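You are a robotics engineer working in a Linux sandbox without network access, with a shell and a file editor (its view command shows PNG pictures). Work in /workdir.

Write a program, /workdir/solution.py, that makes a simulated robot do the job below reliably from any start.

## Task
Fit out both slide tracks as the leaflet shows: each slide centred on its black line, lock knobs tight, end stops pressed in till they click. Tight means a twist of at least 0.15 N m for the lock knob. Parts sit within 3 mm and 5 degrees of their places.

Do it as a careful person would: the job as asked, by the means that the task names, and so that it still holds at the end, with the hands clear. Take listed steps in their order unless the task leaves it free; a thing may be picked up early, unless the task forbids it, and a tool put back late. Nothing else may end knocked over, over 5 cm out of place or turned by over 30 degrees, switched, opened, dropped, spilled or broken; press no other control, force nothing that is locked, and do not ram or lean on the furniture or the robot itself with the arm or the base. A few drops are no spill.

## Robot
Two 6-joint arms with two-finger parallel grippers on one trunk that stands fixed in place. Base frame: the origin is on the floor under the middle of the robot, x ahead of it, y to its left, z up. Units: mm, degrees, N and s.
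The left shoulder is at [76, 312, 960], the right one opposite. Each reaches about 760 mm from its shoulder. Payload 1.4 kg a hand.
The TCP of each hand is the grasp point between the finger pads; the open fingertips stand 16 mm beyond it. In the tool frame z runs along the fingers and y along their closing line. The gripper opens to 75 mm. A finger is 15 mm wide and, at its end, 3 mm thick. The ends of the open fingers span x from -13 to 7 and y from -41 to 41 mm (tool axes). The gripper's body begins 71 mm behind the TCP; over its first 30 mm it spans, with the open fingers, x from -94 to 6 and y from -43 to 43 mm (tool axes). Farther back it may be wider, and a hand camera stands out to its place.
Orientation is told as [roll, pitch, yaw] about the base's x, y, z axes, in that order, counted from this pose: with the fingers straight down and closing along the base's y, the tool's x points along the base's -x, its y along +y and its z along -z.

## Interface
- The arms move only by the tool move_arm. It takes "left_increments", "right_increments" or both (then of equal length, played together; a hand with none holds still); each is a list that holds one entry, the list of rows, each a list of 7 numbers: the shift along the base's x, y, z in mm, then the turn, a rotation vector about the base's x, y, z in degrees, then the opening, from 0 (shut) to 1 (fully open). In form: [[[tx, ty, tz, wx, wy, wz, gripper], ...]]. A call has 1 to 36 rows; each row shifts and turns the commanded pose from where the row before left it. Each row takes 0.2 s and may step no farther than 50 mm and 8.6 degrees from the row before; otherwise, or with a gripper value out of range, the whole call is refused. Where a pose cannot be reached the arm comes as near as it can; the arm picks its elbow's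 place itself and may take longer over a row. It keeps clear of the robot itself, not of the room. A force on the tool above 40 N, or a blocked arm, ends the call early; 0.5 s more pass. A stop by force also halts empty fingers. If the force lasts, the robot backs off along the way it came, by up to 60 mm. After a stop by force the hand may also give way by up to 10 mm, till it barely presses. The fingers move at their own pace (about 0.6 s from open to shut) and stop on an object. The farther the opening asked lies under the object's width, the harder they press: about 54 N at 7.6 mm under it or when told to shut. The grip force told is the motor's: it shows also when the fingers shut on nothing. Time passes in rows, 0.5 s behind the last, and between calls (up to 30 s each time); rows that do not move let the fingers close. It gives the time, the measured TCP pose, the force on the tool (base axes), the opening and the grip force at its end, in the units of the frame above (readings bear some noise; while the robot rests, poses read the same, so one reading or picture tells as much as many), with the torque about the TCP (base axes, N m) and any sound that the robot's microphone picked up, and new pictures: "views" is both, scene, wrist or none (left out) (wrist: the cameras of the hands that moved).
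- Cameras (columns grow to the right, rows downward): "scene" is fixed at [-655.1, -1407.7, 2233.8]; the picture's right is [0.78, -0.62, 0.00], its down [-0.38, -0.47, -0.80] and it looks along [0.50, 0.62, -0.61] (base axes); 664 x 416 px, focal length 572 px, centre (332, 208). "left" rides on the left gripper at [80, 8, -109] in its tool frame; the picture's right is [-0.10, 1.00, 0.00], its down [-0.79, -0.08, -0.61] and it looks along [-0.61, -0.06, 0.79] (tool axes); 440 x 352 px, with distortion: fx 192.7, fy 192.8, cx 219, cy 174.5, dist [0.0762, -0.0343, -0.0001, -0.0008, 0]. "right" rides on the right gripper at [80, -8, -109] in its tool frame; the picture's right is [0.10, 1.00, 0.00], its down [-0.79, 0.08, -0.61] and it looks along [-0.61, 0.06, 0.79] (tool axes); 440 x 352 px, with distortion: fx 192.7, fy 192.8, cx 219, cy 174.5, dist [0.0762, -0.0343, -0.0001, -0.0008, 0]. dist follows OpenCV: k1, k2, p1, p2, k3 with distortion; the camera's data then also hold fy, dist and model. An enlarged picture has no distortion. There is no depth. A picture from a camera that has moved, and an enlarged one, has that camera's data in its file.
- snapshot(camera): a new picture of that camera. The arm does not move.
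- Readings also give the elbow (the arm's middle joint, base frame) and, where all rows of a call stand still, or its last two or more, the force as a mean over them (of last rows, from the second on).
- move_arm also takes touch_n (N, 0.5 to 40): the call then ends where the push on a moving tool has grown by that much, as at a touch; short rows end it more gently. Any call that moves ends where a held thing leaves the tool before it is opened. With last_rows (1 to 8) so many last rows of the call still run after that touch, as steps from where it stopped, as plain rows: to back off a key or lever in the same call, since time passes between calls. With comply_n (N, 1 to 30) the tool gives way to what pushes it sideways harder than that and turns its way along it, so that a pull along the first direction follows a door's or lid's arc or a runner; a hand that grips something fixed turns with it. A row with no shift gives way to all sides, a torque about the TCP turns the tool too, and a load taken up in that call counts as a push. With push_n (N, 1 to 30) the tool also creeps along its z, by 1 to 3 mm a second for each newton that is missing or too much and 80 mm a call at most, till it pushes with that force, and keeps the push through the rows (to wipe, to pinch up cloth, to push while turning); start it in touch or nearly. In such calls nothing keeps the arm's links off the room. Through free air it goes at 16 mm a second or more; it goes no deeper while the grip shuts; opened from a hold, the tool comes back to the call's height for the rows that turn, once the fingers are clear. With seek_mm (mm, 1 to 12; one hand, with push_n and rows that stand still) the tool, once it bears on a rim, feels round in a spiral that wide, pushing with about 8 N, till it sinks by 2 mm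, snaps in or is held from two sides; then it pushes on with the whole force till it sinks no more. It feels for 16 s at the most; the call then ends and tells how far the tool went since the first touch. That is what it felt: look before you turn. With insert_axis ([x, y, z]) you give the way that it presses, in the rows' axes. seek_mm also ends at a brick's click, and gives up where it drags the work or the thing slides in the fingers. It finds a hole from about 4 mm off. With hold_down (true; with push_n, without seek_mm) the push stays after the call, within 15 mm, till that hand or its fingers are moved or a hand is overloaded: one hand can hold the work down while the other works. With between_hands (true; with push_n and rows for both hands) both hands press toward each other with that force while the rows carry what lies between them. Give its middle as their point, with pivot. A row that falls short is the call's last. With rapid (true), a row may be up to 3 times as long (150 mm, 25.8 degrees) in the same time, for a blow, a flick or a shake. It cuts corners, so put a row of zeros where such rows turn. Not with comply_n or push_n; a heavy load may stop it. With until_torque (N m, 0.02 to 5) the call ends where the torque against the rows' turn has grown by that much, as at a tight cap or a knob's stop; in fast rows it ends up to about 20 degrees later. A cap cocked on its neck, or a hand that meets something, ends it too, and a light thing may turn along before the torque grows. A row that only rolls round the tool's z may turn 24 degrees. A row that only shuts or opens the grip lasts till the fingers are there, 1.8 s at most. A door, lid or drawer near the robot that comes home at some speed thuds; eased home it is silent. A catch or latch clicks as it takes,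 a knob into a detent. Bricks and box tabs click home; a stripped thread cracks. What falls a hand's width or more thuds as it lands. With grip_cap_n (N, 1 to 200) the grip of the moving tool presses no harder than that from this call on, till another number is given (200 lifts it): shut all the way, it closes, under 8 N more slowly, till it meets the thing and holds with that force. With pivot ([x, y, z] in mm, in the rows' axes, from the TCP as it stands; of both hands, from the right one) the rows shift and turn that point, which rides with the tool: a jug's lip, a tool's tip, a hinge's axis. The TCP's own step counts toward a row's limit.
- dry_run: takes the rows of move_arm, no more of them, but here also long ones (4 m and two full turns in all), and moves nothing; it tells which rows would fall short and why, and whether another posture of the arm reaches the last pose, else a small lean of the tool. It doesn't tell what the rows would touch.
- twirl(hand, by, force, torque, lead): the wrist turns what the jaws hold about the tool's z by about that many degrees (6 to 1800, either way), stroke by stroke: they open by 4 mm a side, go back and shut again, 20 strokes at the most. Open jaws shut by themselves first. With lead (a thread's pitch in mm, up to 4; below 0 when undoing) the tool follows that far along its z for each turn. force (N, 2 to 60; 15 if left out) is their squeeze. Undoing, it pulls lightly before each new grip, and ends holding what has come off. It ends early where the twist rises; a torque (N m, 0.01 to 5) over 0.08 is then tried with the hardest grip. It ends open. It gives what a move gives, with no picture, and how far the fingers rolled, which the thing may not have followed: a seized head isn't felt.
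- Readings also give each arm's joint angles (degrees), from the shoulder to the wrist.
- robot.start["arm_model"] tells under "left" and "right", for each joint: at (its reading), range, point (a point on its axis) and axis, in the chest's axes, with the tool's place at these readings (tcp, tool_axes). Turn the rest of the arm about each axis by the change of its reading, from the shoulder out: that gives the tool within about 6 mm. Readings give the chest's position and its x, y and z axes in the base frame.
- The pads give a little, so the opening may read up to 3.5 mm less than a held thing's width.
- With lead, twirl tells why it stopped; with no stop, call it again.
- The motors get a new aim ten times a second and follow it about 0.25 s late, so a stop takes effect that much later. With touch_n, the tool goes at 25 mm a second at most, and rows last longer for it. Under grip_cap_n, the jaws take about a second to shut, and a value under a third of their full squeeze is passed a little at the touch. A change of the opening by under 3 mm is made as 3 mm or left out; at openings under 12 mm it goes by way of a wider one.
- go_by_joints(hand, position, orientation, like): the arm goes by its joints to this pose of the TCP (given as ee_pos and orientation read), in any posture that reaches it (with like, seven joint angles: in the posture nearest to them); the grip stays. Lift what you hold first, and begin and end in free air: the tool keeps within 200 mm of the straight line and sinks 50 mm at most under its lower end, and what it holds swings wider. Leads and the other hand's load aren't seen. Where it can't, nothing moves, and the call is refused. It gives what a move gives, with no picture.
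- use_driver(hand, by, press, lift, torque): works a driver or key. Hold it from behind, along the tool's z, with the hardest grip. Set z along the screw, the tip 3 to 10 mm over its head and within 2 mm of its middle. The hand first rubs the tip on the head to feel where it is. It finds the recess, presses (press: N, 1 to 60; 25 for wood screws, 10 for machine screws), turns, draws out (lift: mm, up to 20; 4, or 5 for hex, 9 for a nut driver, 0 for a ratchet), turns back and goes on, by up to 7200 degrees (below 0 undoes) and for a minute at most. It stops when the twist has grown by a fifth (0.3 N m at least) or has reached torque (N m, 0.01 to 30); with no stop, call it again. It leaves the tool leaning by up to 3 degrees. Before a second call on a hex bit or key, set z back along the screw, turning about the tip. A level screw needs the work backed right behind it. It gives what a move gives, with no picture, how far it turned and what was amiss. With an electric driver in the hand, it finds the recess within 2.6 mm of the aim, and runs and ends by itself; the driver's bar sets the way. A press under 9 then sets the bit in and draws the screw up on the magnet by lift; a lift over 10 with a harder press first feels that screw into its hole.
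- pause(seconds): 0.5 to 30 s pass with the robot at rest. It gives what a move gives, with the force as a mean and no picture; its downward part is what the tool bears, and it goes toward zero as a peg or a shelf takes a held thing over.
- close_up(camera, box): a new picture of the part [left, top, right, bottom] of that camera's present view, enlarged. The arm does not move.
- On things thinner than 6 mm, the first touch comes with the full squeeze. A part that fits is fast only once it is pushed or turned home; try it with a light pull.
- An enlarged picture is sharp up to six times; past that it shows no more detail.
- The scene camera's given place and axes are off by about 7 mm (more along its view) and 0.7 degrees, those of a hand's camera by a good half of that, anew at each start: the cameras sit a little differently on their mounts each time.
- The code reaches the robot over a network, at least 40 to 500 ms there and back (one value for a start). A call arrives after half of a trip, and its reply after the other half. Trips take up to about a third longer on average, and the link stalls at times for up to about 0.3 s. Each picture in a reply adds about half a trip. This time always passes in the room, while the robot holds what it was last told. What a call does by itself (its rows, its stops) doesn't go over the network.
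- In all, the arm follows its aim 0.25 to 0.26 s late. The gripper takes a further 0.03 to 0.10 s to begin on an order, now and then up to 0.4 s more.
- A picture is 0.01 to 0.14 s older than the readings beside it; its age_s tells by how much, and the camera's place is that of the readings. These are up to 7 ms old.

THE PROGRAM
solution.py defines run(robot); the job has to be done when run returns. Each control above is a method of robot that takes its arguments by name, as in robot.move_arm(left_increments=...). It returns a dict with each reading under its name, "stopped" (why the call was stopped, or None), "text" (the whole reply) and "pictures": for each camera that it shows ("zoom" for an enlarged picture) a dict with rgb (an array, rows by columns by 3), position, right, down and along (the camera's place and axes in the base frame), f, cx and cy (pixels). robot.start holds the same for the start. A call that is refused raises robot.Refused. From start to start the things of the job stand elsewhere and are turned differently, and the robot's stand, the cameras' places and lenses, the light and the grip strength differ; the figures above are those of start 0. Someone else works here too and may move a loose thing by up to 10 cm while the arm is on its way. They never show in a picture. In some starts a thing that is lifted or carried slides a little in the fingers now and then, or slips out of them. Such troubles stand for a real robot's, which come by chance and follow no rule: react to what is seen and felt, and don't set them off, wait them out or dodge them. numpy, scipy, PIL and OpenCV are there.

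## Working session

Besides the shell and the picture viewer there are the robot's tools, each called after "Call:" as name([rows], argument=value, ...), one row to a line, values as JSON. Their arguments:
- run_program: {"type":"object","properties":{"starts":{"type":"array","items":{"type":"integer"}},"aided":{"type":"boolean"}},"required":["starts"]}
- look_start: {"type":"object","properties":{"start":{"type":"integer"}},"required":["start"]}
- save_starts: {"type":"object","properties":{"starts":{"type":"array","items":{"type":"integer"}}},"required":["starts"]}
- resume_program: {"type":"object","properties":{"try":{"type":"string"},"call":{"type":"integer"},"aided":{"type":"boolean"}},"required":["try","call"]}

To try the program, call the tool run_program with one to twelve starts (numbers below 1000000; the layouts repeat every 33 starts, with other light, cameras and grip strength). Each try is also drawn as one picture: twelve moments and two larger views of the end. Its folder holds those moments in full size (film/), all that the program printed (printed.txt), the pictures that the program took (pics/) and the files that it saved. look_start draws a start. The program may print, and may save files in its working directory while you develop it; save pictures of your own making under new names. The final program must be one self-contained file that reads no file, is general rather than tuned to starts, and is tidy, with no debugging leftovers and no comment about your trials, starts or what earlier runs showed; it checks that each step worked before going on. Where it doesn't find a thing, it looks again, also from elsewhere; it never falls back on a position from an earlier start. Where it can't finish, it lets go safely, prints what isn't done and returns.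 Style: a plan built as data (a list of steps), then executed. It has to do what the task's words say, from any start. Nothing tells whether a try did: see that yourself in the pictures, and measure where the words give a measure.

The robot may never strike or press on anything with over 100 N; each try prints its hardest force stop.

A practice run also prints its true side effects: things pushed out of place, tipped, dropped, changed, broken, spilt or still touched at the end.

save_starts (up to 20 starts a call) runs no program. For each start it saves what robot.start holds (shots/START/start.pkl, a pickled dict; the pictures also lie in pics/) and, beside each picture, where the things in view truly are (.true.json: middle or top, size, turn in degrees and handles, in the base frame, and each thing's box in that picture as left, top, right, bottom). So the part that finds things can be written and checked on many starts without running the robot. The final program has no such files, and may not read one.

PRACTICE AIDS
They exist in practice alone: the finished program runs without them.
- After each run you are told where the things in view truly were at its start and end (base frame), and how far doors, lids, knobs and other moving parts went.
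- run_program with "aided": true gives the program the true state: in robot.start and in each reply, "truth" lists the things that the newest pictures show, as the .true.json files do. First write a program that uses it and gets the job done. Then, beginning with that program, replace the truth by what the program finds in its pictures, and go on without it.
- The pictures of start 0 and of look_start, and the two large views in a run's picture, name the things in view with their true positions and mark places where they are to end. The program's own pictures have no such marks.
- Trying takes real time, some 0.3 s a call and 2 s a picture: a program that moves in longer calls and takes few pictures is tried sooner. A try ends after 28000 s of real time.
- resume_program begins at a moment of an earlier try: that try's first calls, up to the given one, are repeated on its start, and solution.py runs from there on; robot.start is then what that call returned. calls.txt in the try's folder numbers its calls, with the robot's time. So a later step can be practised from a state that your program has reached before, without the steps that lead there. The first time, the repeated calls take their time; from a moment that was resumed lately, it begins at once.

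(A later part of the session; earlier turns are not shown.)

Call:
run_program(starts=[0,1,2,3,4,5,6,7,8,9], aided=true)

```text
start 0: the program ran to its end; ended at 40 s after 34 calls; force stops 0; side effects: none; picture: runs/007_start0/film.png
truly, at the start (base frame, mm): snap slide middle [427.0, -296.0, 752.0], turned 169.0 degrees; hinge car middle [418.0, -440.0, 762.0], turned -78.0 degrees; eye slide middle [617.0, -337.0, 760.0], turned 50.0 degrees; snap slide middle [369.0, -209.0, 752.0], turned -52.0 degrees; hinge car middle [564.0, -432.0, 762.0], turned -169.0 degrees; eye slide middle [738.0, -353.0, 760.0], turned -36.0 degrees; lock knob middle [695.0, 384.0, 752.0], turned 18.0 degrees; lock knob middle [672.0, 268.0, 752.0], turned 6.0 degrees; end stop middle [414.0, 244.0, 751.0], turned -54.0 degrees; end stop middle [421.0, 311.0, 751.0], turned 43.0 degrees; end stop middle [460.0, 400.0, 751.0], turned -109.0 degrees; hood bow middle [540.0, -529.0, 836.0], turned 0.0 degrees; hood bow middle [540.0, -601.0, 836.0], turned 0.0 degrees; thumb nut middle [378.0, -750.0, 750.0], turned -90.0 degrees; teak pad middle [540.0, -670.0, 750.0], turned -90.0 degrees
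truly, at the end (base frame, mm): snap slide middle [427.0, -296.0, 752.0], turned 169.0 degrees; hinge car middle [418.0, -440.0, 762.0], turned -78.0 degrees; eye slide middle [617.0, -337.0, 760.0], turned 50.0 degrees; snap slide middle [369.0, -209.0, 752.0], turned -52.0 degrees; hinge car middle [564.0, -432.0, 762.0], turned -169.0 degrees; eye slide middle [738.0, -353.0, 760.0], turned -36.0 degrees; lock knob middle [695.0, 384.0, 752.0], turned 18.0 degrees; lock knob middle [672.0, 268.0, 752.0], turned 6.0 degrees; end stop middle [414.0, 244.0, 751.0], turned -54.0 degrees; end stop middle [421.0, 311.0, 751.0], turned 43.0 degrees; end stop middle [460.0, 400.0, 751.0], turned -109.0 degrees; hood bow middle [540.0, -529.0, 836.0], turned 0.0 degrees; hood bow middle [540.0, -601.0, 836.0], turned 0.0 degrees; thumb nut middle [378.0, -750.0, 750.0], turned -90.0 degrees
-0.2] dq [ 0.18  0.68 -0.55  0.37  0.16 -0.22] F [1.8, 0.1, 2.2] None []
goq left t 7.5 err [-0.98  0.55  0.75] q [-42.    4.5  85.4  79.8   0.1 -20. ] dq [-0.03 -0.53  0.4  -0.22  0.03 -0.03] F [-2.2, 3.0, -2.9] None []
grip left t 9.4 err [-1.38 -0.25  0.85] [-0.34 -0.2  -0.12] q [-42.1   4.5  85.3  79.8   0.1 -20. ] dq [-0.1 -0.5  0.3 -0.2  0.1 -0. ] F [-0.3, 1.8, -1.5] None
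grip left t 11.4 err [-0.78 -0.05  0.35] [-0.27 -0.01 -0.12] q [-42.    4.7  85.2  79.9   0.2 -20. ] dq [-0.  -0.3  0.2 -0.1  0.2 -0. ] F [-1.2, -0.3, 0.4] None
grip left t 13.4 err [-0.68 -0.05  0.45] [-0.27 -0.01 -0.02] q [-42.    4.8  85.2  79.9   0.2 -19.9] dq [-0.  -0.2  0.2 -0.1  0.2  0.1] F [-1.5, 2.2, -1.2] None
goq left t 15.9 err [-5.73 -0.51  1.12] q [-20.3  18.8  71.4  79.8 -14.7 -44.4] dq [-0.29 -1.2   1.36 -0.18  0.31  0.58] F [-1.8, -0.9, -0.6] None []
goq left t 17.9 err [ 3.38  1.05 -0.57] q [ 5.  15.8 74.1 85.1 -0.5 -0.3] dq [-0.05  0.8  -0.9   0.1  -0.42 -0.25] F [1.8, -0.4, 1.4] None []
goq left t 19.7 err [ 4.07 -0.15 -1.37] q [29.5 11.  79.2 85.  -0.4 29.1] dq [-0.53  0.94 -0.76  0.01 -0.41 -0.91] F [2.5, 1.0, 2.0] None []
goq left t 21.9 err [ 0.36 -0.14 -0.34] q [ 44.7  -9.7 109.8  70.2  -0.1   0.6] dq [-0.28  0.31 -0.17  0.16 -0.1   0.61] F [0.8, 0.2, 1.1] None []
goq right t 25.1 err [-2.08 -1.15 -2.05] q [42.   4.  86.6 79.  -0.2 19.9] dq [-0.02 -1.01  1.59 -0.99 -0.22 -0.02] F [-0.7, -2.2, -1.6] None []
grip right t 26.9 err [-2.98 -1.05 -1.95] [ 0.4  -0.07  0.14] q [42.1  4.  86.6 79.1 -0.3 20. ] dq [ 0.1 -1.   1.6 -0.9 -0.3  0. ] F [-1.1, -0.5, -1.9] None
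grip right t 28.9 err [-2.58 -1.05 -1.65] [0.14 0.05 0.11] q [42.1  4.3 86.1 79.5 -0.1 20. ] dq [ 0.1 -0.7  1.1 -0.5 -0.1  0. ] F [-1.4, 0.1, -0.5] None
grip right t 30.9 err [-2.48 -1.05 -1.55] [0.14 0.05 0.11] q [42.1  4.3 86.1 79.5 -0.2 20. ] dq [ 0.1 -0.7  1.1 -0.5 -0.2  0. ] F [-0.8, -1.1, -0.7] None
goq right t 33.4 err [-4.73  0.81 -2.08] q [20.2 19.2 71.5 79.6 14.5 44.7] dq [ 0.21 -0.78  1.52 -0.41 -0.41 -0.3 ] F [-2.5, -1.4, -2.4] None []
goq right t 35.3 err [ 4.58 -0.75 -2.97] q [-4.8 15.7 74.7 84.3  0.5  0.3] dq [ 0.17  0.75 -0.28 -0.66  0.53  0.37] F [-0.3, -0.3, 0.3] None []
goq right t 37.2 err [ 6.67 -0.45 -1.67] q [-29.3  11.1  79.1  84.6   0.3 -29.3] dq [ 0.67  1.06 -0.86 -0.45  0.38  0.77] F [2.9, -1.1, 1.6] None []
goq right t 39.4 err [1.26 0.44 0.76] q [-44.5  -9.6 109.5  70.3   0.2  -0.2] dq [ 0.47  0.32 -0.44  0.31  0.16 -0.23] F [3.2, -1.2, 1.8] None []
real 30.149327039718628

start 1: the program ran to its end; ended at 52 s after 34 calls; force stops 0; side effects: none; picture: runs/007_start1/film.png
truly, at the start (base frame, mm): snap slide middle [353.0, -298.0, 752.0], turned -95.0 degrees; hinge car middle [391.0, -221.0, 762.0], turned 42.0 degrees; eye slide middle [528.0, -456.0, 760.0], turned -33.0 degrees; snap slide middle [414.0, -460.0, 752.0], turned -140.0 degrees; hinge car middle [405.0, -379.0, 762.0], turned 22.0 degrees; eye slide middle [636.0, -348.0, 760.0], turned -76.0 degrees; lock knob middle [637.0, 364.0, 752.0], turned 74.0 degrees; lock knob middle [693.0, 260.0, 752.0], turned 75.0 degrees; end stop middle [422.0, 96.0, 751.0], turned 139.0 degrees; end stop middle [490.0, 256.0, 751.0], turned -148.0 degrees; end stop middle [548.0, 230.0, 751.0], turned 146.0 degrees; end stop middle [558.0, 335.0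, 751.0], turned -123.0 degrees
truly, at the end (base frame, mm): snap slide middle [353.0, -298.0, 752.0], turned -95.0 degrees; hinge car middle [391.0, -221.0, 762.0], turned 42.0 degrees; eye slide middle [528.0, -456.0, 760.0], turned -33.0 degrees; snap slide middle [414.0, -460.0, 752.0], turned -140.0 degrees; hinge car middle [405.0, -379.0, 762.0], turned 22.0 degrees; eye slide middle [636.0, -348.0, 760.0], turned -76.0 degrees; lock knob middle [637.0, 364.0, 752.0], turned 74.0 degrees; lock knob middle [693.0, 260.0, 752.0], turned 75.0 degrees; end stop middle [422.0, 96.0, 751.0], turned 139.0 degrees; end stop middle [558.0, 335.0, 751.0], turned -123.0 degrees; hood bow middle [540.0, -579.0, 836.0], turned 0.0 degrees; hood bow middle [540.0, -651.0, 836.0], turned 0.0 degrees; thumb nut middle [378.0, -800.0, 750.0], turned -90.0 degrees
 0.3   0.6] dq [ 0.49  0.56 -0.93  0.87  0.3   0.58] F [2.0, -1.2, 0.8] None []
goq left t 9.7 err [-0.48  3.25 -0.95] q [-41.4   4.   86.4  79.2   0.4 -19.3] dq [ 0.58 -1.02  1.35 -0.77  0.44  0.67] F [-1.9, 2.5, -2.7] None []
grip left t 12.1 err [-0.68  2.25 -0.75] [-0.56 -0.22 -0.26] q [-41.6   4.   86.3  79.2   0.4 -19.3] dq [ 0.4 -1.   1.3 -0.8  0.4  0.7] F [-1.5, 1.5, -2.1] None
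grip left t 14.8 err [-0.78  1.95 -0.65] [-0.23  0.08 -0.02] q [-41.7   4.4  85.9  79.6   0.3 -19.7] dq [ 0.3 -0.6  0.9 -0.4  0.3  0.3] F [-1.4, 1.3, -2.3] None
grip left t 17.5 err [-0.38  2.05 -0.45] [-0.36  0.03  0.06] q [-41.6   4.3  85.9  79.6   0.3 -19.7] dq [ 0.4 -0.7  0.9 -0.4  0.3  0.3] F [-0.8, 1.3, 0.0] None
goq left t 20.6 err [-1.43 -0.61  1.72] q [-20.   19.3  70.6  79.5 -14.5 -43.8] dq [-0.01 -0.8   0.71 -0.63  0.55  1.2 ] F [-4.1, 2.3, -2.2] None []
goq left t 23.1 err [ 6.38  0.45 -1.47] q [ 4.9 15.2 75.  83.5 -0.2 -0.3] dq [-0.1   0.15  0.04 -1.49 -0.23 -0.3 ] F [5.4, 0.1, 2.0] None []
goq left t 25.7 err [ 1.57  3.05 -2.97] q [30.2 10.2 80.4 84.1 -0.2 30. ] dq [ 0.26  0.23  0.41 -0.94 -0.16  0.06] F [3.1, 1.5, 1.1] None []
goq left t 28.5 err [ 0.86  0.26 -0.14] q [ 44.8  -9.4 109.5  70.4   0.1   0.4] dq [-0.14  0.63 -0.49  0.35  0.08  0.45] F [3.1, 1.3, 2.0] None []
goq right t 32.1 err [ 0.22  0.35 -0.65] q [42.   5.  85.2 79.7 -0.1 20. ] dq [-0.05 -0.    0.17 -0.22 -0.14 -0.04] F [-2.2, -3.0, -3.5] None []
grip right t 34.7 err [-0.68  1.55 -0.85] [0.14 0.05 0.21] q [42.2  5.  85.1 79.8 -0.2 20. ] dq [ 0.2  0.   0.1 -0.2 -0.2  0. ] F [-1.8, -1.8, -1.6] None
grip right t 37.3 err [-0.48  1.45 -0.75] [0.23 0.08 0.22] q [42.1  5.  85.1 79.8 -0.2 20. ] dq [ 0.1  0.   0.1 -0.2 -0.2  0. ] F [-1.2, -1.1, -0.5] None
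grip right t 40.2 err [-0.58  1.55 -0.75] [0.23 0.08 0.22] q [42.2  5.  85.1 79.8 -0.2 20. ] dq [ 0.2  0.   0.1 -0.2 -0.2  0. ] F [-1.8, -0.8, -1.3] None
goq right t 43.6 err [-3.03  1.31 -0.38] q [20.2 19.7 70.5 80.1 14.6 44.4] dq [ 0.19 -0.27  0.43  0.12 -0.45 -0.53] F [-6.4, -2.0, -3.0] None []
goq right t 46.1 err [ 4.98 -0.25 -1.07] q [-4.8 15.8 74.3 84.6  0.6  0.6] dq [ 0.25  0.74 -0.74 -0.4   0.55  0.55] F [2.1, 0.7, 1.6] None []
goq right t 48.5 err [ 2.27 -0.95 -1.57] q [-29.8  10.5  79.8  84.8   0.2 -29.6] dq [ 0.14  0.64 -0.36 -0.12  0.23  0.33] F [2.6, -1.0, 1.7] None []
goq right t 51.4 err [2.56 0.24 1.86] q [-44.3  -9.3 109.   70.6   0.3   0. ] dq [ 0.72  0.76 -1.04  0.69  0.32  0.11] F [3.6, -2.0, 1.8] None []
real 35.37326788902283

start 2: the program ran to its end; ended at 33 s after 34 calls; force stops 0; side effects: none; picture: runs/007_start2/film.png
truly, at the start (base frame, mm): snap slide middle [296.0, -349.0, 752.0], turned 0.0 degrees; hinge car middle [501.0, -208.0, 762.0], turned 19.0 degrees; eye slide middle [604.0, -188.0, 760.0], turned 155.0 degrees; snap slide middle [331.0, -90.0, 752.0], turned 22.0 degrees; hinge car middle [388.0, -203.0, 762.0], turned -4.0 degrees; eye slide middle [592.0, -305.0, 760.0], turned 133.0 degrees; lock knob middle [522.0, 538.0, 752.0], turned 65.0 degrees; lock knob middle [647.0, 374.0, 753.0], turned -172.0 degrees; end stop middle [378.0, 418.0, 751.0], turned 49.0 degrees; end stop middle [324.0, 488.0, 751.0], turned 128.0 degrees; end stop middle [437.0, 417.0, 751.0], turned 166.0 degrees; end stop middle [398.0, 485.0, 751.0], turned -101.0 degrees; hood bow middle [490.0, -429.0, 836.0], turned 0.0 degrees; hood bow middle [490.0, -501.0, 836.0], turned 0.0 degrees; thumb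 nut middle [328.0, -650.0, 750.0], turned -90.0 degrees; teak pad middle [490.0, -570.0, 750.0], turned -90.0 degrees
truly, at the end (base frame, mm): snap slide middle [296.0, -349.0, 752.0], turned 0.0 degrees; hinge car middle [501.0, -208.0, 762.0], turned 19.0 degrees; eye slide middle [604.0, -188.0, 760.0], turned 155.0 degrees; snap slide middle [331.0, -90.0, 752.0], turned 22.0 degrees; hinge car middle [388.0, -203.0, 762.0], turned -4.0 degrees; eye slide middle [592.0, -305.0, 760.0], turned 133.0 degrees; lock knob middle [522.0, 538.0, 752.0], turned 65.0 degrees; lock knob middle [647.0, 374.0, 753.0], turned -172.0 degrees; end stop middle [378.0, 418.0, 751.0], turned 49.0 degrees; end stop middle [324.0, 488.0, 751.0], turned 128.0 degrees; end stop middle [437.0, 417.0, 751.0], turned 166.0 degrees; end stop middle [398.0, 485.0, 751.0], turned -101.0 degrees; hood bow middle [490.0, -429.0, 836.0], turned 0.0 degrees; hood bow middle [490.0, -501.0, 836.0], turned 0.0 degrees; thumb nut middle [328.0, -650.0, 750.0], turned -90.0 degrees; teak pad middle [490.0, -570.0, 750.0], turned -90.0 degrees
-0.6] dq [ 0.3   0.53 -0.69  0.47  0.2  -0.59] F [1.9, 0.1, 1.1] None []
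goq left t 6.8 err [-0.28  2.85 -1.05] q [-41.5   4.2  86.1  79.4   0.3 -19.6] dq [ 0.51 -0.82  1.16 -0.65  0.35  0.5 ] F [-3.1, 3.3, -3.6] None []
grip left t 8.3 err [-0.68  2.85 -0.95] [-0.27 -0.01 -0.12] q [-41.6   4.2  86.1  79.5   0.3 -19.5] dq [ 0.4 -0.8  1.1 -0.5  0.3  0.5] F [-1.0, 2.4, -2.3] None
grip left t 9.9 err [ 0.22  2.45 -1.35] [-0.01  0.1   0.01] q [-41.6   4.7  85.7  79.7   0.2 -19.6] dq [ 0.4 -0.3  0.7 -0.3  0.2  0.4] F [-0.9, 2.0, -0.6] None
grip left t 11.6 err [ 0.42  2.25 -1.55] [-0.1   0.14 -0.01] q [-41.5   4.7  85.7  79.7   0.2 -19.5] dq [ 0.5 -0.3  0.7 -0.3  0.2  0.5] F [-0.9, 1.1, -1.5] None
goq left t 13.7 err [-2.93 -3.21  1.12] q [-20.4  19.4  70.5  79.8 -14.6 -44.7] dq [-0.47 -0.57  0.5  -0.15  0.39  0.26] F [-5.7, 0.9, -2.7] None []
goq left t 15.1 err [ 5.68  0.35 -2.37] q [ 4.7 16.  74.2 84.6 -0.6 -0.5] dq [-0.3   1.04 -0.8  -0.43 -0.65 -0.5 ] F [5.6, -0.3, 2.2] None []
goq left t 16.6 err [ 6.27  0.65 -1.27] q [29.4 11.5 78.5 85.3 -0.3 29.2] dq [-0.56  1.52 -1.49  0.21 -0.32 -0.84] F [1.7, 0.5, -0.2] None []
goq left t 18.5 err [ 2.16 -0.54  0.26] q [ 44.3  -9.2 109.3  70.4  -0.2   0.1] dq [-0.64  0.72 -0.65  0.43 -0.17  0.15] F [3.2, 2.2, 2.0] None []
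goq right t 21.5 err [-0.28 -0.15  1.35] q [41.9  4.8 84.9 80.1 -0.2 19.7] dq [-0.09 -0.17 -0.12  0.1  -0.23 -0.18] F [-2.4, -2.8, -3.5] None []
grip right t 23.0 err [-0.78  0.25  1.55] [0.36 0.03 0.34] q [42.   4.8 84.9 80.1 -0.3 19.8] dq [ 0.  -0.2 -0.1  0.1 -0.3 -0.2] F [-2.7, -1.3, -1.9] None
grip right t 24.8 err [-0.38  0.05  1.65] [ 0.31 -0.1   0.02] q [42.   4.8 84.9 80.1 -0.2 20. ] dq [ 0.  -0.2 -0.1  0.1 -0.2  0. ] F [-0.9, -1.1, 0.4] None
grip right t 26.5 err [-0.48  0.25  1.65] [ 0.31 -0.1   0.02] q [42.   4.8 84.9 80.1 -0.1 20. ] dq [ 0.  -0.2 -0.1  0.1 -0.1  0. ] F [-1.4, -0.8, -0.4] None
goq right t 28.6 err [-3.53  3.11  0.82] q [20.4 19.3 70.8 79.8 14.5 44.7] dq [ 0.46 -0.66  0.69 -0.18 -0.46 -0.26] F [-3.7, -1.9, -2.7] None []
goq right t 30.1 err [ 3.38  0.15 -2.87] q [-4.7 15.6 74.8 84.5  0.5  0.6] dq [ 0.24  0.65 -0.16 -0.48  0.46  0.63] F [5.2, 0.4, 2.5] None []
goq right t 31.6 err [ 1.97 -0.85 -2.27] q [-29.8  10.5  80.   84.6   0.2 -29.7] dq [ 0.14  0.52 -0.06 -0.31  0.22  0.22] F [0.9, -1.3, 0.9] None []
goq right t 33.5 err [0.26 1.44 0.86] q [-44.6  -9.8 109.7  70.6   0.1  -0.4] dq [ 0.48  0.2  -0.36  0.55  0.15 -0.32] F [3.1, -0.7, 1.4] None []
real 25.802253007888794

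start 3: the program ran to its end; ended at 42 s after 34 calls; force stops 0; side effects: none; picture: runs/007_start3/film.png
truly, at the start (base frame, mm): snap slide middle [379.0, -406.0, 752.0], turned 75.0 degrees; hinge car middle [345.0, -252.0, 762.0], turned 153.0 degrees; eye slide middle [473.0, -395.0, 760.0], turned -71.0 degrees; snap slide middle [465.0, -515.0, 752.0], turned -83.0 degrees; hinge car middle [573.0, -366.0, 762.0], turned 33.0 degrees; eye slide middle [570.0, -463.0, 760.0], turned -6.0 degrees; lock knob middle [658.0, 296.0, 752.0], turned -10.0 degrees; lock knob middle [519.0, 142.0, 752.0], turned 117.0 degrees; end stop middle [370.0, 99.0, 751.0], turned -113.0 degrees; end stop middle [325.0, 255.0, 751.0], turned -124.0 degrees; end stop middle [340.0, 152.0, 751.0], turned -18.0 degrees; end stop middle [414.0, 201.0, 751.0], turned -90.0 degrees; slide track leaflet middle [724.0, -85.0, 873.0], turned -89.0 degrees
truly, at the end (base frame, mm): snap slide middle [379.0, -406.0, 752.0], turned 75.0 degrees; hinge car middle [345.0, -252.0, 762.0], turned 153.0 degrees; eye slide middle [473.0, -395.0, 760.0], turned -71.0 degrees; snap slide middle [465.0, -515.0, 752.0], turned -83.0 degrees; hinge car middle [573.0, -366.0, 762.0], turned 33.0 degrees; eye slide middle [570.0, -463.0, 760.0], turned -6.0 degrees; lock knob middle [658.0, 296.0, 752.0], turned -10.0 degrees; lock knob middle [519.0, 142.0, 752.0], turned 117.0 degrees; end stop middle [370.0, 99.0, 751.0], turned -113.0 degrees; end stop middle [325.0, 255.0, 751.0], turned -124.0 degrees; end stop middle [340.0, 152.0, 751.0], turned -18.0 degrees; end stop middle [414.0, 201.0, 751.0], turned -90.0 degrees; hood bow middle [490.0, -629.0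, 836.0], turned 0.0 degrees; hood bow middle [490.0, -701.0, 836.0], turned 0.0 degrees
  0.3] dq [ 0.37  0.38 -0.42  0.24  0.35  0.26] F [2.2, -1.2, 2.3] None []
goq left t 9.7 err [-1.38  1.65 -0.15] q [-41.8   4.1  86.1  79.4   0.3 -20. ] dq [ 0.24 -0.91  1.05 -0.58  0.32  0.04] F [-1.7, 2.4, -0.9] None []
grip left t 11.5 err [-1.88  0.95 -0.25] [-0.53 -0.12  0.04] q [-41.9   4.1  86.1  79.4   0.3 -20. ] dq [ 0.1 -0.9  1.1 -0.6  0.3 -0. ] F [-0.8, 1.4, -2.1] None
grip left t 13.5 err [-2.58  0.95 -0.55] [-0.14  0.05 -0.01] q [-42.1   4.3  85.9  79.7   0.1 -20.1] dq [-0.1 -0.7  0.9 -0.3  0.1 -0.1] F [-0.5, 1.2, -1.7] None
grip left t 15.5 err [-2.38  1.05 -0.45] [-0.14  0.05 -0.01] q [-42.1   4.3  85.8  79.7   0.1 -20.1] dq [-0.1 -0.7  0.8 -0.3  0.1 -0.1] F [-1.6, 1.0, -1.7] None
goq left t 18.0 err [-1.33 -1.61  0.92] q [-20.1  19.5  70.5  79.6 -14.5 -44.6] dq [-0.12 -0.56  0.55 -0.44  0.47  0.36] F [-4.4, 1.6, -2.3] None []
goq left t 19.9 err [ 4.38 -0.35 -1.67] q [ 4.7 15.8 74.3 84.7 -0.5 -0.7] dq [-0.28  0.75 -0.59 -0.35 -0.46 -0.68] F [2.4, 0.9, 1.4] None []
goq left t 21.7 err [ 2.47  0.55 -1.07] q [29.8 10.8 79.4 85.1 -0.3 29.4] dq [-0.24  0.75 -0.6   0.1  -0.29 -0.52] F [3.6, 2.1, 2.8] None []
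goq left t 23.9 err [1.26 0.46 0.26] q [ 44.7  -9.6 109.6  70.2  -0.1   0.4] dq [-0.32  0.45 -0.43  0.18 -0.13  0.38] F [2.1, 2.0, 3.3] None []
goq right t 27.1 err [-0.58 -1.45 -0.35] q [41.8  4.6 85.5 79.8 -0.3 19.6] dq [-0.25 -0.41  0.54 -0.23 -0.31 -0.43] F [-2.4, -3.3, -4.5] None []
grip right t 28.9 err [-0.68 -0.65  0.25] [0.32 0.12 0.34] q [41.9  4.7 85.4 79.8 -0.4 19.6] dq [-0.1 -0.3  0.4 -0.2 -0.4 -0.4] F [-0.6, -1.8, -2.1] None
grip right t 31.2 err [-0.38 -0.85  0.25] [ 0.27 -0.01  0.12] q [41.8  4.6 85.4 79.8 -0.3 19.7] dq [-0.2 -0.4  0.4 -0.2 -0.3 -0.3] F [0.0, 0.1, -0.9] None
grip right t 33.2 err [-0.48 -0.75  0.25] [ 0.27 -0.01  0.22] q [41.8  4.7 85.4 79.8 -0.3 19.7] dq [-0.2 -0.3  0.4 -0.2 -0.3 -0.3] F [-0.6, -2.1, -0.2] None
goq right t 35.6 err [-5.03  1.21  0.42] q [20.1 19.2 70.9 80.1 14.1 44.3] dq [ 0.09 -0.7   0.81  0.14 -0.89 -0.65] F [-2.5, -1.3, -1.7] None []
goq right t 37.4 err [ 5.18 -0.75 -3.07] q [-4.9 15.8 74.6 84.4  0.4  0.5] dq [ 0.11  0.88 -0.44 -0.64  0.45  0.51] F [3.7, 0.7, 1.9] None []
goq right t 39.2 err [ 3.67 -2.15 -1.27] q [-29.7  10.7  79.5  84.6   0.5 -29.5] dq [ 0.23  0.8  -0.63 -0.31  0.54  0.52] F [3.0, -1.5, 1.9] None []
goq right t 41.5 err [ 0.56 -0.66  0.06] q [-44.8  -9.3 109.4  70.4   0.2  -0.5] dq [ 0.17  0.65 -0.54  0.39  0.11 -0.52] F [2.0, -0.9, 1.5] None []
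real 29.93860411643982

start 4: the program ran to its end; ended at 46 s after 34 calls; force stops 0; side effects: none; picture: runs/007_start4/film.png
truly, at the start (base frame, mm): snap slide middle [323.0, -35.0, 752.0], turned -44.0 degrees; hinge car middle [339.0, -272.0, 762.0], turned -174.0 degrees; eye slide middle [606.0, -450.0, 760.0], turned 168.0 degrees; snap slide middle [348.0, -336.0, 752.0], turned 28.0 degrees; hinge car middle [618.0, -546.0, 762.0], turned -138.0 degrees; eye slide middle [723.0, -411.0, 760.0], turned 26.0 degrees; lock knob middle [466.0, 205.0, 752.0], turned -147.0 degrees; lock knob middle [619.0, 100.0, 750.0], turned -101.0 degrees; end stop middle [353.0, 142.0, 751.0], turned -90.0 degrees; end stop middle [368.0, 326.0, 751.0], turned -170.0 degrees; end stop middle [525.0, 225.0, 751.0], turned -111.0 degrees; end stop middle [500.0, 321.0, 751.0], turned -123.0 degrees
truly, at the end (base frame, mm): snap slide middle [323.0, -35.0, 752.0], turned -44.0 degrees; hinge car middle [339.0, -272.0, 762.0], turned -174.0 degrees; eye slide middle [606.0, -450.0, 760.0], turned 168.0 degrees; snap slide middle [348.0, -336.0, 752.0], turned 28.0 degrees; hinge car middle [618.0, -546.0, 762.0], turned -138.0 degrees; eye slide middle [723.0, -411.0, 760.0], turned 26.0 degrees; lock knob middle [466.0, 205.0, 752.0], turned -147.0 degrees; lock knob middle [619.0, 100.0, 750.0], turned -101.0 degrees; end stop middle [353.0, 142.0, 751.0], turned -90.0 degrees; end stop middle [368.0, 326.0, 751.0], turned -170.0 degrees; end stop middle [525.0, 225.0, 751.0], turned -111.0 degrees; end stop middle [500.0, 321.0, 751.0], turned -123.0 degrees; hood bow middle [490.0, -629.0, 836.0], turned 0.0 degrees; hood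 bow middle [490.0, -701.0, 836.0], turned 0.0 degrees
[ 0.28  0.56 -0.72  0.36  0.35  0.27] F [1.8, -0.4, -0.2] None []
goq left t 10.2 err [-1.38  0.45 -1.15] q [-42.    4.4  86.   79.4   0.1 -20.2] dq [-0.02 -0.64  0.97 -0.62  0.12 -0.22] F [-3.1, 2.1, -2.4] None []
grip left t 12.3 err [-1.58 -0.05 -0.65] [-0.4  -0.07  0.06] q [-42.1   4.4  85.8  79.5   0.2 -20.2] dq [-0.1 -0.6  0.8 -0.5  0.2 -0.2] F [-0.8, 2.0, -1.6] None
grip left t 14.6 err [-1.28  0.15 -0.65] [-0.34 -0.2   0.08] q [-42.1   4.4  85.8  79.5   0.1 -20.2] dq [-0.1 -0.6  0.8 -0.5  0.1 -0.2] F [-0.9, 1.2, -1.2] None
grip left t 16.9 err [-1.28  0.25 -1.05] [-0.14  0.05  0.09] q [-42.1   4.6  85.6  79.7   0.1 -20.2] dq [-0.1 -0.4  0.6 -0.3  0.1 -0.2] F [-1.5, 0.9, -1.4] None
goq left t 19.8 err [-1.23 -2.71  0.02] q [-20.2  19.7  70.5  79.6 -14.5 -44.4] dq [-0.27 -0.23  0.3  -0.29  0.51  0.55] F [1.0, -0.6, 1.8] None []
goq left t 22.0 err [ 2.88 -0.95 -2.97] q [ 4.7 15.2 75.4 84.1 -0.3 -0.8] dq [-0.26  0.2   0.41 -0.91 -0.27 -0.75] F [5.3, -0.6, 3.0] None []
goq left t 24.1 err [ 1.87 -2.05 -2.87] q [29.5 10.2 80.5 84.6 -0.2 29.3] dq [-0.53  0.19  0.47 -0.46 -0.17 -0.71] F [3.4, 1.6, 1.8] None []
goq left t 26.6 err [ 0.56 -0.04  1.06] q [ 44.7  -9.5 109.3  70.6  -0.    0.6] dq [-0.23  0.47 -0.62  0.55  0.01  0.66] F [0.0, 0.7, 0.9] None []
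goq right t 29.9 err [-1.18 -0.55 -0.55] q [42.1  4.3 85.8 79.4  0.  20.1] dq [ 0.08 -0.72  0.91 -0.63  0.02  0.07] F [-0.9, -0.8, -1.3] None []
grip right t 32.0 err [-0.78  0.75 -0.55] [ 0.25 -0.23  0.11] q [42.2  4.6 85.6 79.5  0.  20.1] dq [ 0.2 -0.4  0.6 -0.5  0.   0.1] F [-1.6, -1.0, -1.9] None
grip right t 34.3 err [-0.98  0.85 -0.55] [ 0.21 -0.14  0.21] q [42.2  4.6 85.5 79.5  0.  20.1] dq [ 0.2 -0.4  0.5 -0.5  0.   0.1] F [-1.3, -1.7, -1.7] None
grip right t 36.6 err [-1.28  0.85 -0.45] [ 0.21 -0.14  0.21] q [42.3  4.6 85.5 79.6  0.  20.1] dq [ 0.3 -0.4  0.5 -0.4  0.   0.1] F [-2.6, -1.4, -1.4] None
goq right t 39.3 err [-2.03  1.91 -0.08] q [20.2 19.6 70.6 79.7 14.7 44.7] dq [ 0.3  -0.38  0.52 -0.21 -0.24 -0.2 ] F [-3.1, -0.8, -2.4] None []
goq right t 41.6 err [ 3.88 -1.85 -2.97] q [-5.1 15.8 74.7 84.6  0.5  0.1] dq [-0.02  0.9  -0.45 -0.35  0.51  0.17] F [4.1, 0.0, 2.4] None []
goq right t 43.7 err [ 2.37 -0.45 -2.27] q [-29.7  10.5  79.9  84.7   0.3 -29.4] dq [ 0.27  0.52 -0.06 -0.36  0.33  0.55] F [2.3, -1.9, 1.4] None []
goq right t 46.2 err [ 0.16 -0.56  1.26] q [-44.9  -9.4 109.2  70.7  -0.1  -0.9] dq [ 0.06  0.59 -0.77  0.68 -0.04 -0.83] F [2.7, -1.5, 2.3] None []
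real 33.13957405090332

start 5: the program ran to its end; ended at 37 s after 34 calls; force stops 0; side effects: none; picture: runs/007_start5/film.png
truly, at the start (base frame, mm): snap slide middle [274.0, -419.0, 752.0], turned 10.0 degrees; hinge car middle [288.0, -253.0, 762.0], turned 15.0 degrees; eye slide middle [366.0, -555.0, 760.0], turned 136.0 degrees; snap slide middle [549.0, -429.0, 752.0], turned -42.0 degrees; hinge car middle [318.0, -496.0, 762.0], turned 175.0 degrees; eye slide middle [615.0, -459.0, 760.0], turned -112.0 degrees; lock knob middle [567.0, 198.0, 752.0], turned -43.0 degrees; lock knob middle [490.0, 131.0, 752.0], turned 55.0 degrees; end stop middle [300.0, 137.0, 751.0], turned -62.0 degrees; end stop middle [286.0, 215.0, 751.0], turned -33.0 degrees; end stop middle [400.0, 120.0, 751.0], turned 145.0 degrees; end stop middle [394.0, 209.0, 751.0], turned 141.0 degrees; slide track leaflet middle [672.0, -147.0, 873.0], turned -92.0 degrees
truly, at the end (base frame, mm): snap slide middle [274.0, -419.0, 752.0], turned 10.0 degrees; hinge car middle [288.0, -253.0, 762.0], turned 15.0 degrees; eye slide middle [366.0, -555.0, 760.0], turned 136.0 degrees; snap slide middle [549.0, -429.0, 752.0], turned -42.0 degrees; hinge car middle [318.0, -496.0, 762.0], turned 175.0 degrees; eye slide middle [615.0, -459.0, 760.0], turned -112.0 degrees; lock knob middle [567.0, 198.0, 752.0], turned -43.0 degrees; lock knob middle [490.0, 131.0, 752.0], turned 55.0 degrees; end stop middle [300.0, 137.0, 751.0], turned -62.0 degrees; end stop middle [286.0, 215.0, 751.0], turned -33.0 degrees; end stop middle [400.0, 120.0, 751.0], turned 145.0 degrees; end stop middle [394.0, 209.0, 751.0], turned 141.0 degrees; hood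 bow middle [440.0, -679.0, 836.0], turned 0.0 degrees; hood bow middle [440.0, -751.0, 836.0], turned 0.0 degrees
] dq [ 0.47  0.85 -0.82  0.28  0.46  0.36] F [1.7, -1.5, 2.1] None []
goq left t 9.0 err [-0.48  2.25 -0.45] q [-41.7   4.3  85.9  79.5   0.2 -19.8] dq [ 0.35 -0.71  0.89 -0.46  0.2   0.24] F [-0.9, 2.1, -1.4] None []
grip left t 10.5 err [-0.78  1.75 -0.35] [-0.4  -0.07 -0.04] q [-41.7   4.3  85.9  79.5   0.3 -19.8] dq [ 0.3 -0.7  0.9 -0.5  0.3  0.2] F [-1.5, 1.5, -2.0] None
grip left t 12.4 err [-0.48  1.55  0.15] [-0.23  0.08 -0.02] q [-41.7   4.6  85.4  79.9   0.3 -19.8] dq [ 0.3 -0.4  0.4 -0.1  0.3  0.2] F [-1.8, 2.0, -1.7] None
grip left t 14.3 err [-0.38  1.55  0.25] [-0.23  0.08 -0.02] q [-41.7   4.6  85.4  79.9   0.3 -19.8] dq [ 0.3 -0.4  0.4 -0.1  0.3  0.2] F [-1.0, 1.5, -0.6] None
goq left t 16.4 err [-4.03 -2.11  1.52] q [-20.4  18.9  71.2  79.5 -14.6 -44.5] dq [-0.41 -1.15  1.22 -0.54  0.35  0.48] F [-0.9, 0.0, -1.1] None []
goq left t 17.9 err [ 2.48  1.05 -1.77] q [ 5.1 15.5 74.8 84.7 -0.1 -0. ] dq [ 0.1   0.41 -0.13 -0.39 -0.1  -0.  ] F [1.3, -0.4, 0.8] None []
goq left t 19.4 err [ 0.87  0.65 -2.77] q [29.9 10.5 80.1 84.8 -0.4 29.8] dq [-0.15  0.49  0.12 -0.2  -0.37 -0.22] F [2.8, 2.2, 2.0] None []
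goq left t 21.4 err [0.86 1.76 0.76] q [ 45.   -9.2 109.2  70.4  -0.1   0.6] dq [-0.03  0.78 -0.82  0.43 -0.09  0.66] F [1.7, 0.6, 1.4] None []
goq right t 24.4 err [ 0.22 -0.05  1.25] q [41.9  4.9 84.9 80.1 -0.2 19.9] dq [-0.14 -0.08 -0.19  0.08 -0.22 -0.13] F [-1.5, -1.5, -3.1] None []
grip right t 25.9 err [-0.58  0.55  1.35] [ 0.27 -0.01  0.12] q [42.   4.9 84.8 80.1 -0.2 19.9] dq [ 0.  -0.1 -0.2  0.1 -0.2 -0.1] F [-0.5, -1.3, -2.5] None
grip right t 27.6 err [-0.18  0.25  1.45] [ 0.31 -0.1   0.12] q [42.   4.9 84.8 80.  -0.2 19.9] dq [ 0.  -0.1 -0.2  0.  -0.2 -0.1] F [-1.7, -1.4, -1.2] None
grip right t 29.3 err [0.22 0.35 1.45] [ 0.31 -0.1   0.12] q [41.9  4.9 84.8 80.1 -0.2 19.9] dq [-0.1 -0.1 -0.2  0.1 -0.2 -0.1] F [-0.1, -2.2, -1.2] None
goq right t 31.4 err [-2.03  2.31  1.62] q [20.2 19.6 70.1 80.  14.5 44.3] dq [ 0.29 -0.44  0.23 -0.09 -0.45 -0.65] F [-2.0, 0.0, -0.9] None []
goq right t 33.2 err [ 2.68  0.35 -0.97] q [-4.8 15.5 74.6 84.8  0.3  0.3] dq [ 0.19  0.48 -0.4  -0.18  0.23  0.29] F [-0.4, 0.4, -0.7] None []
goq right t 34.7 err [ 0.67 -0.45 -0.27] q [-29.9  10.3  79.8  85.1   0.2 -29.9] dq [ 0.09  0.31 -0.28  0.12  0.2   0.08] F [3.7, -1.4, 2.7] None []
goq right t 36.8 err [ 1.36 -1.26  2.56] q [-44.8  -9.1 108.7  70.9   0.1  -0.4] dq [ 0.19  1.   -1.4   1.    0.13 -0.4 ] F [2.5, -2.2, 1.8] None []
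real 28.983724117279053

start 6: the program ran to its end; ended at 37 s after 34 calls; force stops 0; side effects: none; picture: runs/007_start6/film.png
truly, at the start (base frame, mm): snap slide middle [341.0, 129.0, 752.0], turned -117.0 degrees; hinge car middle [340.0, -346.0, 762.0], turned -172.0 degrees; eye slide middle [677.0, -222.0, 760.0], turned 33.0 degrees; snap slide middle [634.0, -408.0, 752.0], turned 134.0 degrees; hinge car middle [352.0, -225.0, 762.0], turned 40.0 degrees; eye slide middle [575.0, -314.0, 760.0], turned -162.0 degrees; lock knob middle [624.0, 377.0, 752.0], turned -15.0 degrees; lock knob middle [582.0, 269.0, 752.0], turned 116.0 degrees; end stop middle [375.0, 318.0, 751.0], turned -46.0 degrees; end stop middle [328.0, 406.0, 751.0], turned 114.0 degrees; end stop middle [505.0, 314.0, 751.0], turned -111.0 degrees; end stop middle [442.0, 371.0, 751.0], turned 12.0 degrees
truly, at the end (base frame, mm): snap slide middle [341.0, 129.0, 752.0], turned -117.0 degrees; hinge car middle [340.0, -346.0, 762.0], turned -172.0 degrees; eye slide middle [677.0, -222.0, 760.0], turned 33.0 degrees; snap slide middle [634.0, -408.0, 752.0], turned 134.0 degrees; hinge car middle [352.0, -225.0, 762.0], turned 40.0 degrees; eye slide middle [575.0, -314.0, 760.0], turned -162.0 degrees; lock knob middle [624.0, 377.0, 752.0], turned -15.0 degrees; lock knob middle [582.0, 269.0, 752.0], turned 116.0 degrees; end stop middle [375.0, 318.0, 751.0], turned -46.0 degrees; end stop middle [328.0, 406.0, 751.0], turned 114.0 degrees; end stop middle [505.0, 314.0, 751.0], turned -111.0 degrees; end stop middle [442.0, 371.0, 751.0], turned 12.0 degrees; hood bow middle [490.0, -529.0, 836.0], turned 0.0 degrees; hood bow middle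 [490.0, -601.0, 836.0], turned 0.0 degrees; thumb nut middle [328.0, -750.0, 750.0], turned -90.0 degrees; teak pad middle [490.0, -670.0, 750.0], turned -90.0 degrees
0.4   0.2] dq [ 0.26  0.35 -0.34  0.3   0.34  0.26] F [1.8, -1.4, 1.6] None []
goq left t 8.8 err [ 0.12  0.65 -0.05] q [-41.8   4.8  85.2  79.8   0.3 -19.7] dq [ 0.21 -0.25  0.3  -0.23  0.25  0.3 ] F [-2.1, 2.7, -3.7] None []
grip left t 10.3 err [-0.28  0.05  0.45] [-0.36  0.03 -0.24] q [-41.9   4.8  85.2  79.8   0.3 -19.7] dq [ 0.1 -0.2  0.2 -0.2  0.3  0.3] F [-2.4, 1.1, -1.6] None
grip left t 12.2 err [-0.38  0.25  0.25] [-0.16  0.27 -0.22] q [-41.8   4.9  85.1  80.    0.4 -19.7] dq [ 0.2 -0.1  0.1  0.   0.4  0.3] F [-1.5, 1.6, -2.6] None
grip left t 13.9 err [-0.38  0.35  0.35] [-0.01  0.1  -0.29] q [-42.    4.9  85.1  80.    0.2 -19.7] dq [-0.  -0.1  0.1  0.   0.2  0.3] F [-0.3, 1.4, -0.5] None
goq left t 16.1 err [-3.93 -1.81  1.52] q [-20.2  19.   71.   79.7 -14.4 -44.7] dq [-0.23 -0.97  0.95 -0.28  0.61  0.33] F [-6.0, 2.2, -3.0] None []
goq left t 17.7 err [ 6.18  1.15 -1.77] q [ 4.9 16.4 73.6 85.  -0.4 -0.2] dq [-0.04  1.41 -1.41 -0.   -0.31 -0.14] F [1.7, 0.1, 0.0] None []
goq left t 19.2 err [ 4.57  0.05 -2.17] q [29.4 11.1 79.3 84.9 -0.5 29.1] dq [-0.58  1.09 -0.74 -0.07 -0.46 -0.85] F [4.4, 1.2, 3.8] None []
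goq left t 21.1 err [1.66 0.36 1.56] q [ 44.5  -9.3 109.1  70.6  -0.3   0.2] dq [-0.55  0.7  -0.93  0.63 -0.36  0.25] F [2.0, 0.8, 1.8] None []
goq right t 24.1 err [-2.18 -1.35 -3.05] q [41.9  4.1 86.7 79.  -0.3 19.9] dq [-0.09 -0.84  1.65 -0.93 -0.34 -0.08] F [-0.5, -0.5, -1.5] None []
grip right t 25.6 err [-2.48 -0.45 -3.05] [0.41 0.16 0.16] q [42.   4.1 86.7 79.  -0.4 19.9] dq [-0.  -0.9  1.7 -1.  -0.4 -0.1] F [-2.1, -1.8, -1.5] None
grip right t 27.6 err [-1.58 -0.25 -2.45] [0.19 0.18 0.22] q [42.1  4.5 86.1 79.3 -0.2 19.9] dq [ 0.1 -0.5  1.1 -0.7 -0.2 -0.1] F [-2.1, -1.9, -1.4] None
grip right t 29.3 err [-1.38 -0.25 -2.45] [0.14 0.05 0.11] q [42.1  4.5 86.1 79.3 -0.1 20. ] dq [ 0.1 -0.5  1.1 -0.7 -0.1  0. ] F [-1.3, -1.4, -0.8] None
goq right t 31.4 err [-2.83  2.11  0.22] q [20.2 19.4 70.8 79.7 14.4 44.4] dq [ 0.24 -0.57  0.71 -0.29 -0.59 -0.58] F [-5.1, -1.0, -4.0] None []
goq right t 32.9 err [ 2.48  0.45 -2.07] q [-4.7 15.5 74.9 84.7  0.4  0.6] dq [ 0.28  0.57 -0.24 -0.23  0.45  0.58] F [0.3, 1.0, 0.6] None []
goq right t 34.6 err [ 2.37 -0.85 -2.27] q [-29.8  10.9  79.5  85.    0.3 -29.7] dq [ 0.21  0.89 -0.48  0.05  0.28  0.28] F [2.0, -0.7, 2.7] None []
goq right t 36.5 err [ 0.46 -0.86  1.16] q [-44.9  -9.4 109.2  70.6   0.1  -0.6] dq [ 0.12  0.59 -0.75  0.55  0.1  -0.58] F [2.3, -0.7, 1.5] None []
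real 30.79761791229248

start 7: the program ran to its end; ended at 39 s after 34 calls; force stops 0; side effects: none; picture: runs/007_start7/film.png
truly, at the start (base frame, mm): snap slide middle [493.0, -307.0, 752.0], turned 176.0 degrees; hinge car middle [352.0, 105.0, 762.0], turned 15.0 degrees; eye slide middle [581.0, -228.0, 760.0], turned -65.0 degrees; snap slide middle [348.0, -142.0, 752.0], turned -89.0 degrees; hinge car middle [451.0, -195.0, 762.0], turned -41.0 degrees; eye slide middle [732.0, -220.0, 760.0], turned 91.0 degrees; lock knob middle [660.0, 529.0, 752.0], turned 108.0 degrees; lock knob middle [681.0, 332.0, 752.0], turned -23.0 degrees; end stop middle [316.0, 408.0, 751.0], turned -111.0 degrees; end stop middle [378.0, 378.0, 751.0], turned -87.0 degrees; end stop middle [494.0, 379.0, 751.0], turned -86.0 degrees; end stop middle [456.0, 511.0, 751.0], turned -117.0 degrees; hood bow middle [490.0, -429.0, 836.0], turned 0.0 degrees; hood bow middle [490.0, -501.0, 836.0], turned 0.0 degrees; thumb nut middle [328.0, -650.0, 750.0], turned -90.0 degrees; teak pad middle [490.0, -570.0, 750.0], turned -90.0 degrees
truly, at the end (base frame, mm): snap slide middle [493.0, -307.0, 752.0], turned 176.0 degrees; hinge car middle [352.0, 105.0, 762.0], turned 15.0 degrees; eye slide middle [581.0, -228.0, 760.0], turned -65.0 degrees; snap slide middle [348.0, -142.0, 752.0], turned -89.0 degrees; hinge car middle [451.0, -195.0, 762.0], turned -41.0 degrees; eye slide middle [732.0, -220.0, 760.0], turned 91.0 degrees; lock knob middle [660.0, 529.0, 752.0], turned 108.0 degrees; lock knob middle [681.0, 332.0, 752.0], turned -23.0 degrees; end stop middle [316.0, 408.0, 751.0], turned -111.0 degrees; end stop middle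 [378.0, 378.0, 751.0], turned -87.0 degrees; end stop middle [494.0, 379.0, 751.0], turned -86.0 degrees; end stop middle [456.0, 511.0, 751.0], turned -117.0 degrees; hood bow middle [490.0, -429.0, 836.0], turned 0.0 degrees; hood bow middle [490.0, -501.0, 836.0], turned 0.0 degrees; thumb nut middle [328.0, -650.0, 750.0], turned -90.0 degrees; teak pad middle [490.0, -570.0, 750.0], turned -90.0 degrees
 0. ] dq [ 0.69  0.41 -0.14  0.23  0.3  -0.01] F [2.5, -1.6, 2.6] None []
goq left t 7.7 err [ 1.02 -1.25 -0.55] q [-41.9   4.9  85.3  79.4   0.3 -20.1] dq [ 0.14 -0.12  0.28 -0.61  0.28 -0.16] F [-2.7, 2.1, -3.1] None []
grip left t 9.4 err [ 0.12 -2.15 -0.55] [-0.62 -0.09 -0.07] q [-42.1   4.9  85.3  79.4   0.4 -20.1] dq [-0.1 -0.1  0.3 -0.6  0.4 -0.1] F [-1.9, 1.9, -2.2] None
grip left t 11.4 err [ 0.22 -1.75 -0.65] [-0.43 -0.16 -0.04] q [-42.1   4.9  85.3  79.4   0.2 -20.1] dq [-0.1 -0.1  0.3 -0.6  0.2 -0.1] F [-1.0, 1.2, -1.7] None
grip left t 13.6 err [ 0.22 -1.35 -0.75] [-0.4  -0.07 -0.04] q [-42.1   4.9  85.3  79.5   0.2 -20.1] dq [-0.1 -0.1  0.3 -0.5  0.2 -0.1] F [-1.6, 1.7, -1.6] None
goq left t 16.2 err [-0.63 -3.21  0.32] q [-20.3  19.7  70.3  79.6 -14.6 -44.8] dq [-0.35 -0.21  0.21 -0.34  0.37  0.22] F [1.2, 0.1, 0.9] None []
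goq left t 18.1 err [ 3.78  0.55 -3.37] q [ 5.  15.4 75.3 84.  -0.1 -0.1] dq [-0.    0.42  0.22 -0.94 -0.11 -0.1 ] F [0.8, -0.7, -0.5] None []
goq left t 19.9 err [ 3.87 -0.35 -2.67] q [29.6 10.6 79.9 84.5 -0.2 29.3] dq [-0.43  0.59 -0.07 -0.54 -0.16 -0.72] F [4.2, 1.6, 2.4] None []
goq left t 22.1 err [ 2.66 -1.44  2.36] q [ 44.2  -9.3 108.9  70.9  -0.1  -0. ] dq [-0.81  0.69 -1.1   0.91 -0.1  -0.01] F [1.4, 0.2, 0.8] None []
goq right t 25.2 err [-0.78 -1.25  0.75] q [41.8  4.5 85.4 79.9 -0.3 19.7] dq [-0.16 -0.54  0.42 -0.16 -0.21 -0.26] F [-1.6, -1.0, -0.9] None []
grip right t 27.0 err [-1.38 -0.55  0.85] [ 0.4  -0.07  0.34] q [42.   4.5 85.4 79.9 -0.3 19.7] dq [ 0.  -0.5  0.4 -0.1 -0.3 -0.3] F [-2.0, -1.9, -2.1] None
grip right t 29.0 err [-0.88 -0.85  1.35] [0.01 0.1  0.19] q [41.9  4.9 84.9 80.3 -0.2 19.7] dq [-0.1 -0.1 -0.1  0.3 -0.2 -0.3] F [-1.4, -1.1, -0.8] None
grip right t 30.9 err [-0.58 -0.95  1.55] [0.1  0.14 0.21] q [41.9  4.9 84.8 80.3 -0.2 19.7] dq [-0.1 -0.1 -0.2  0.3 -0.2 -0.3] F [-1.2, 0.2, -0.6] None
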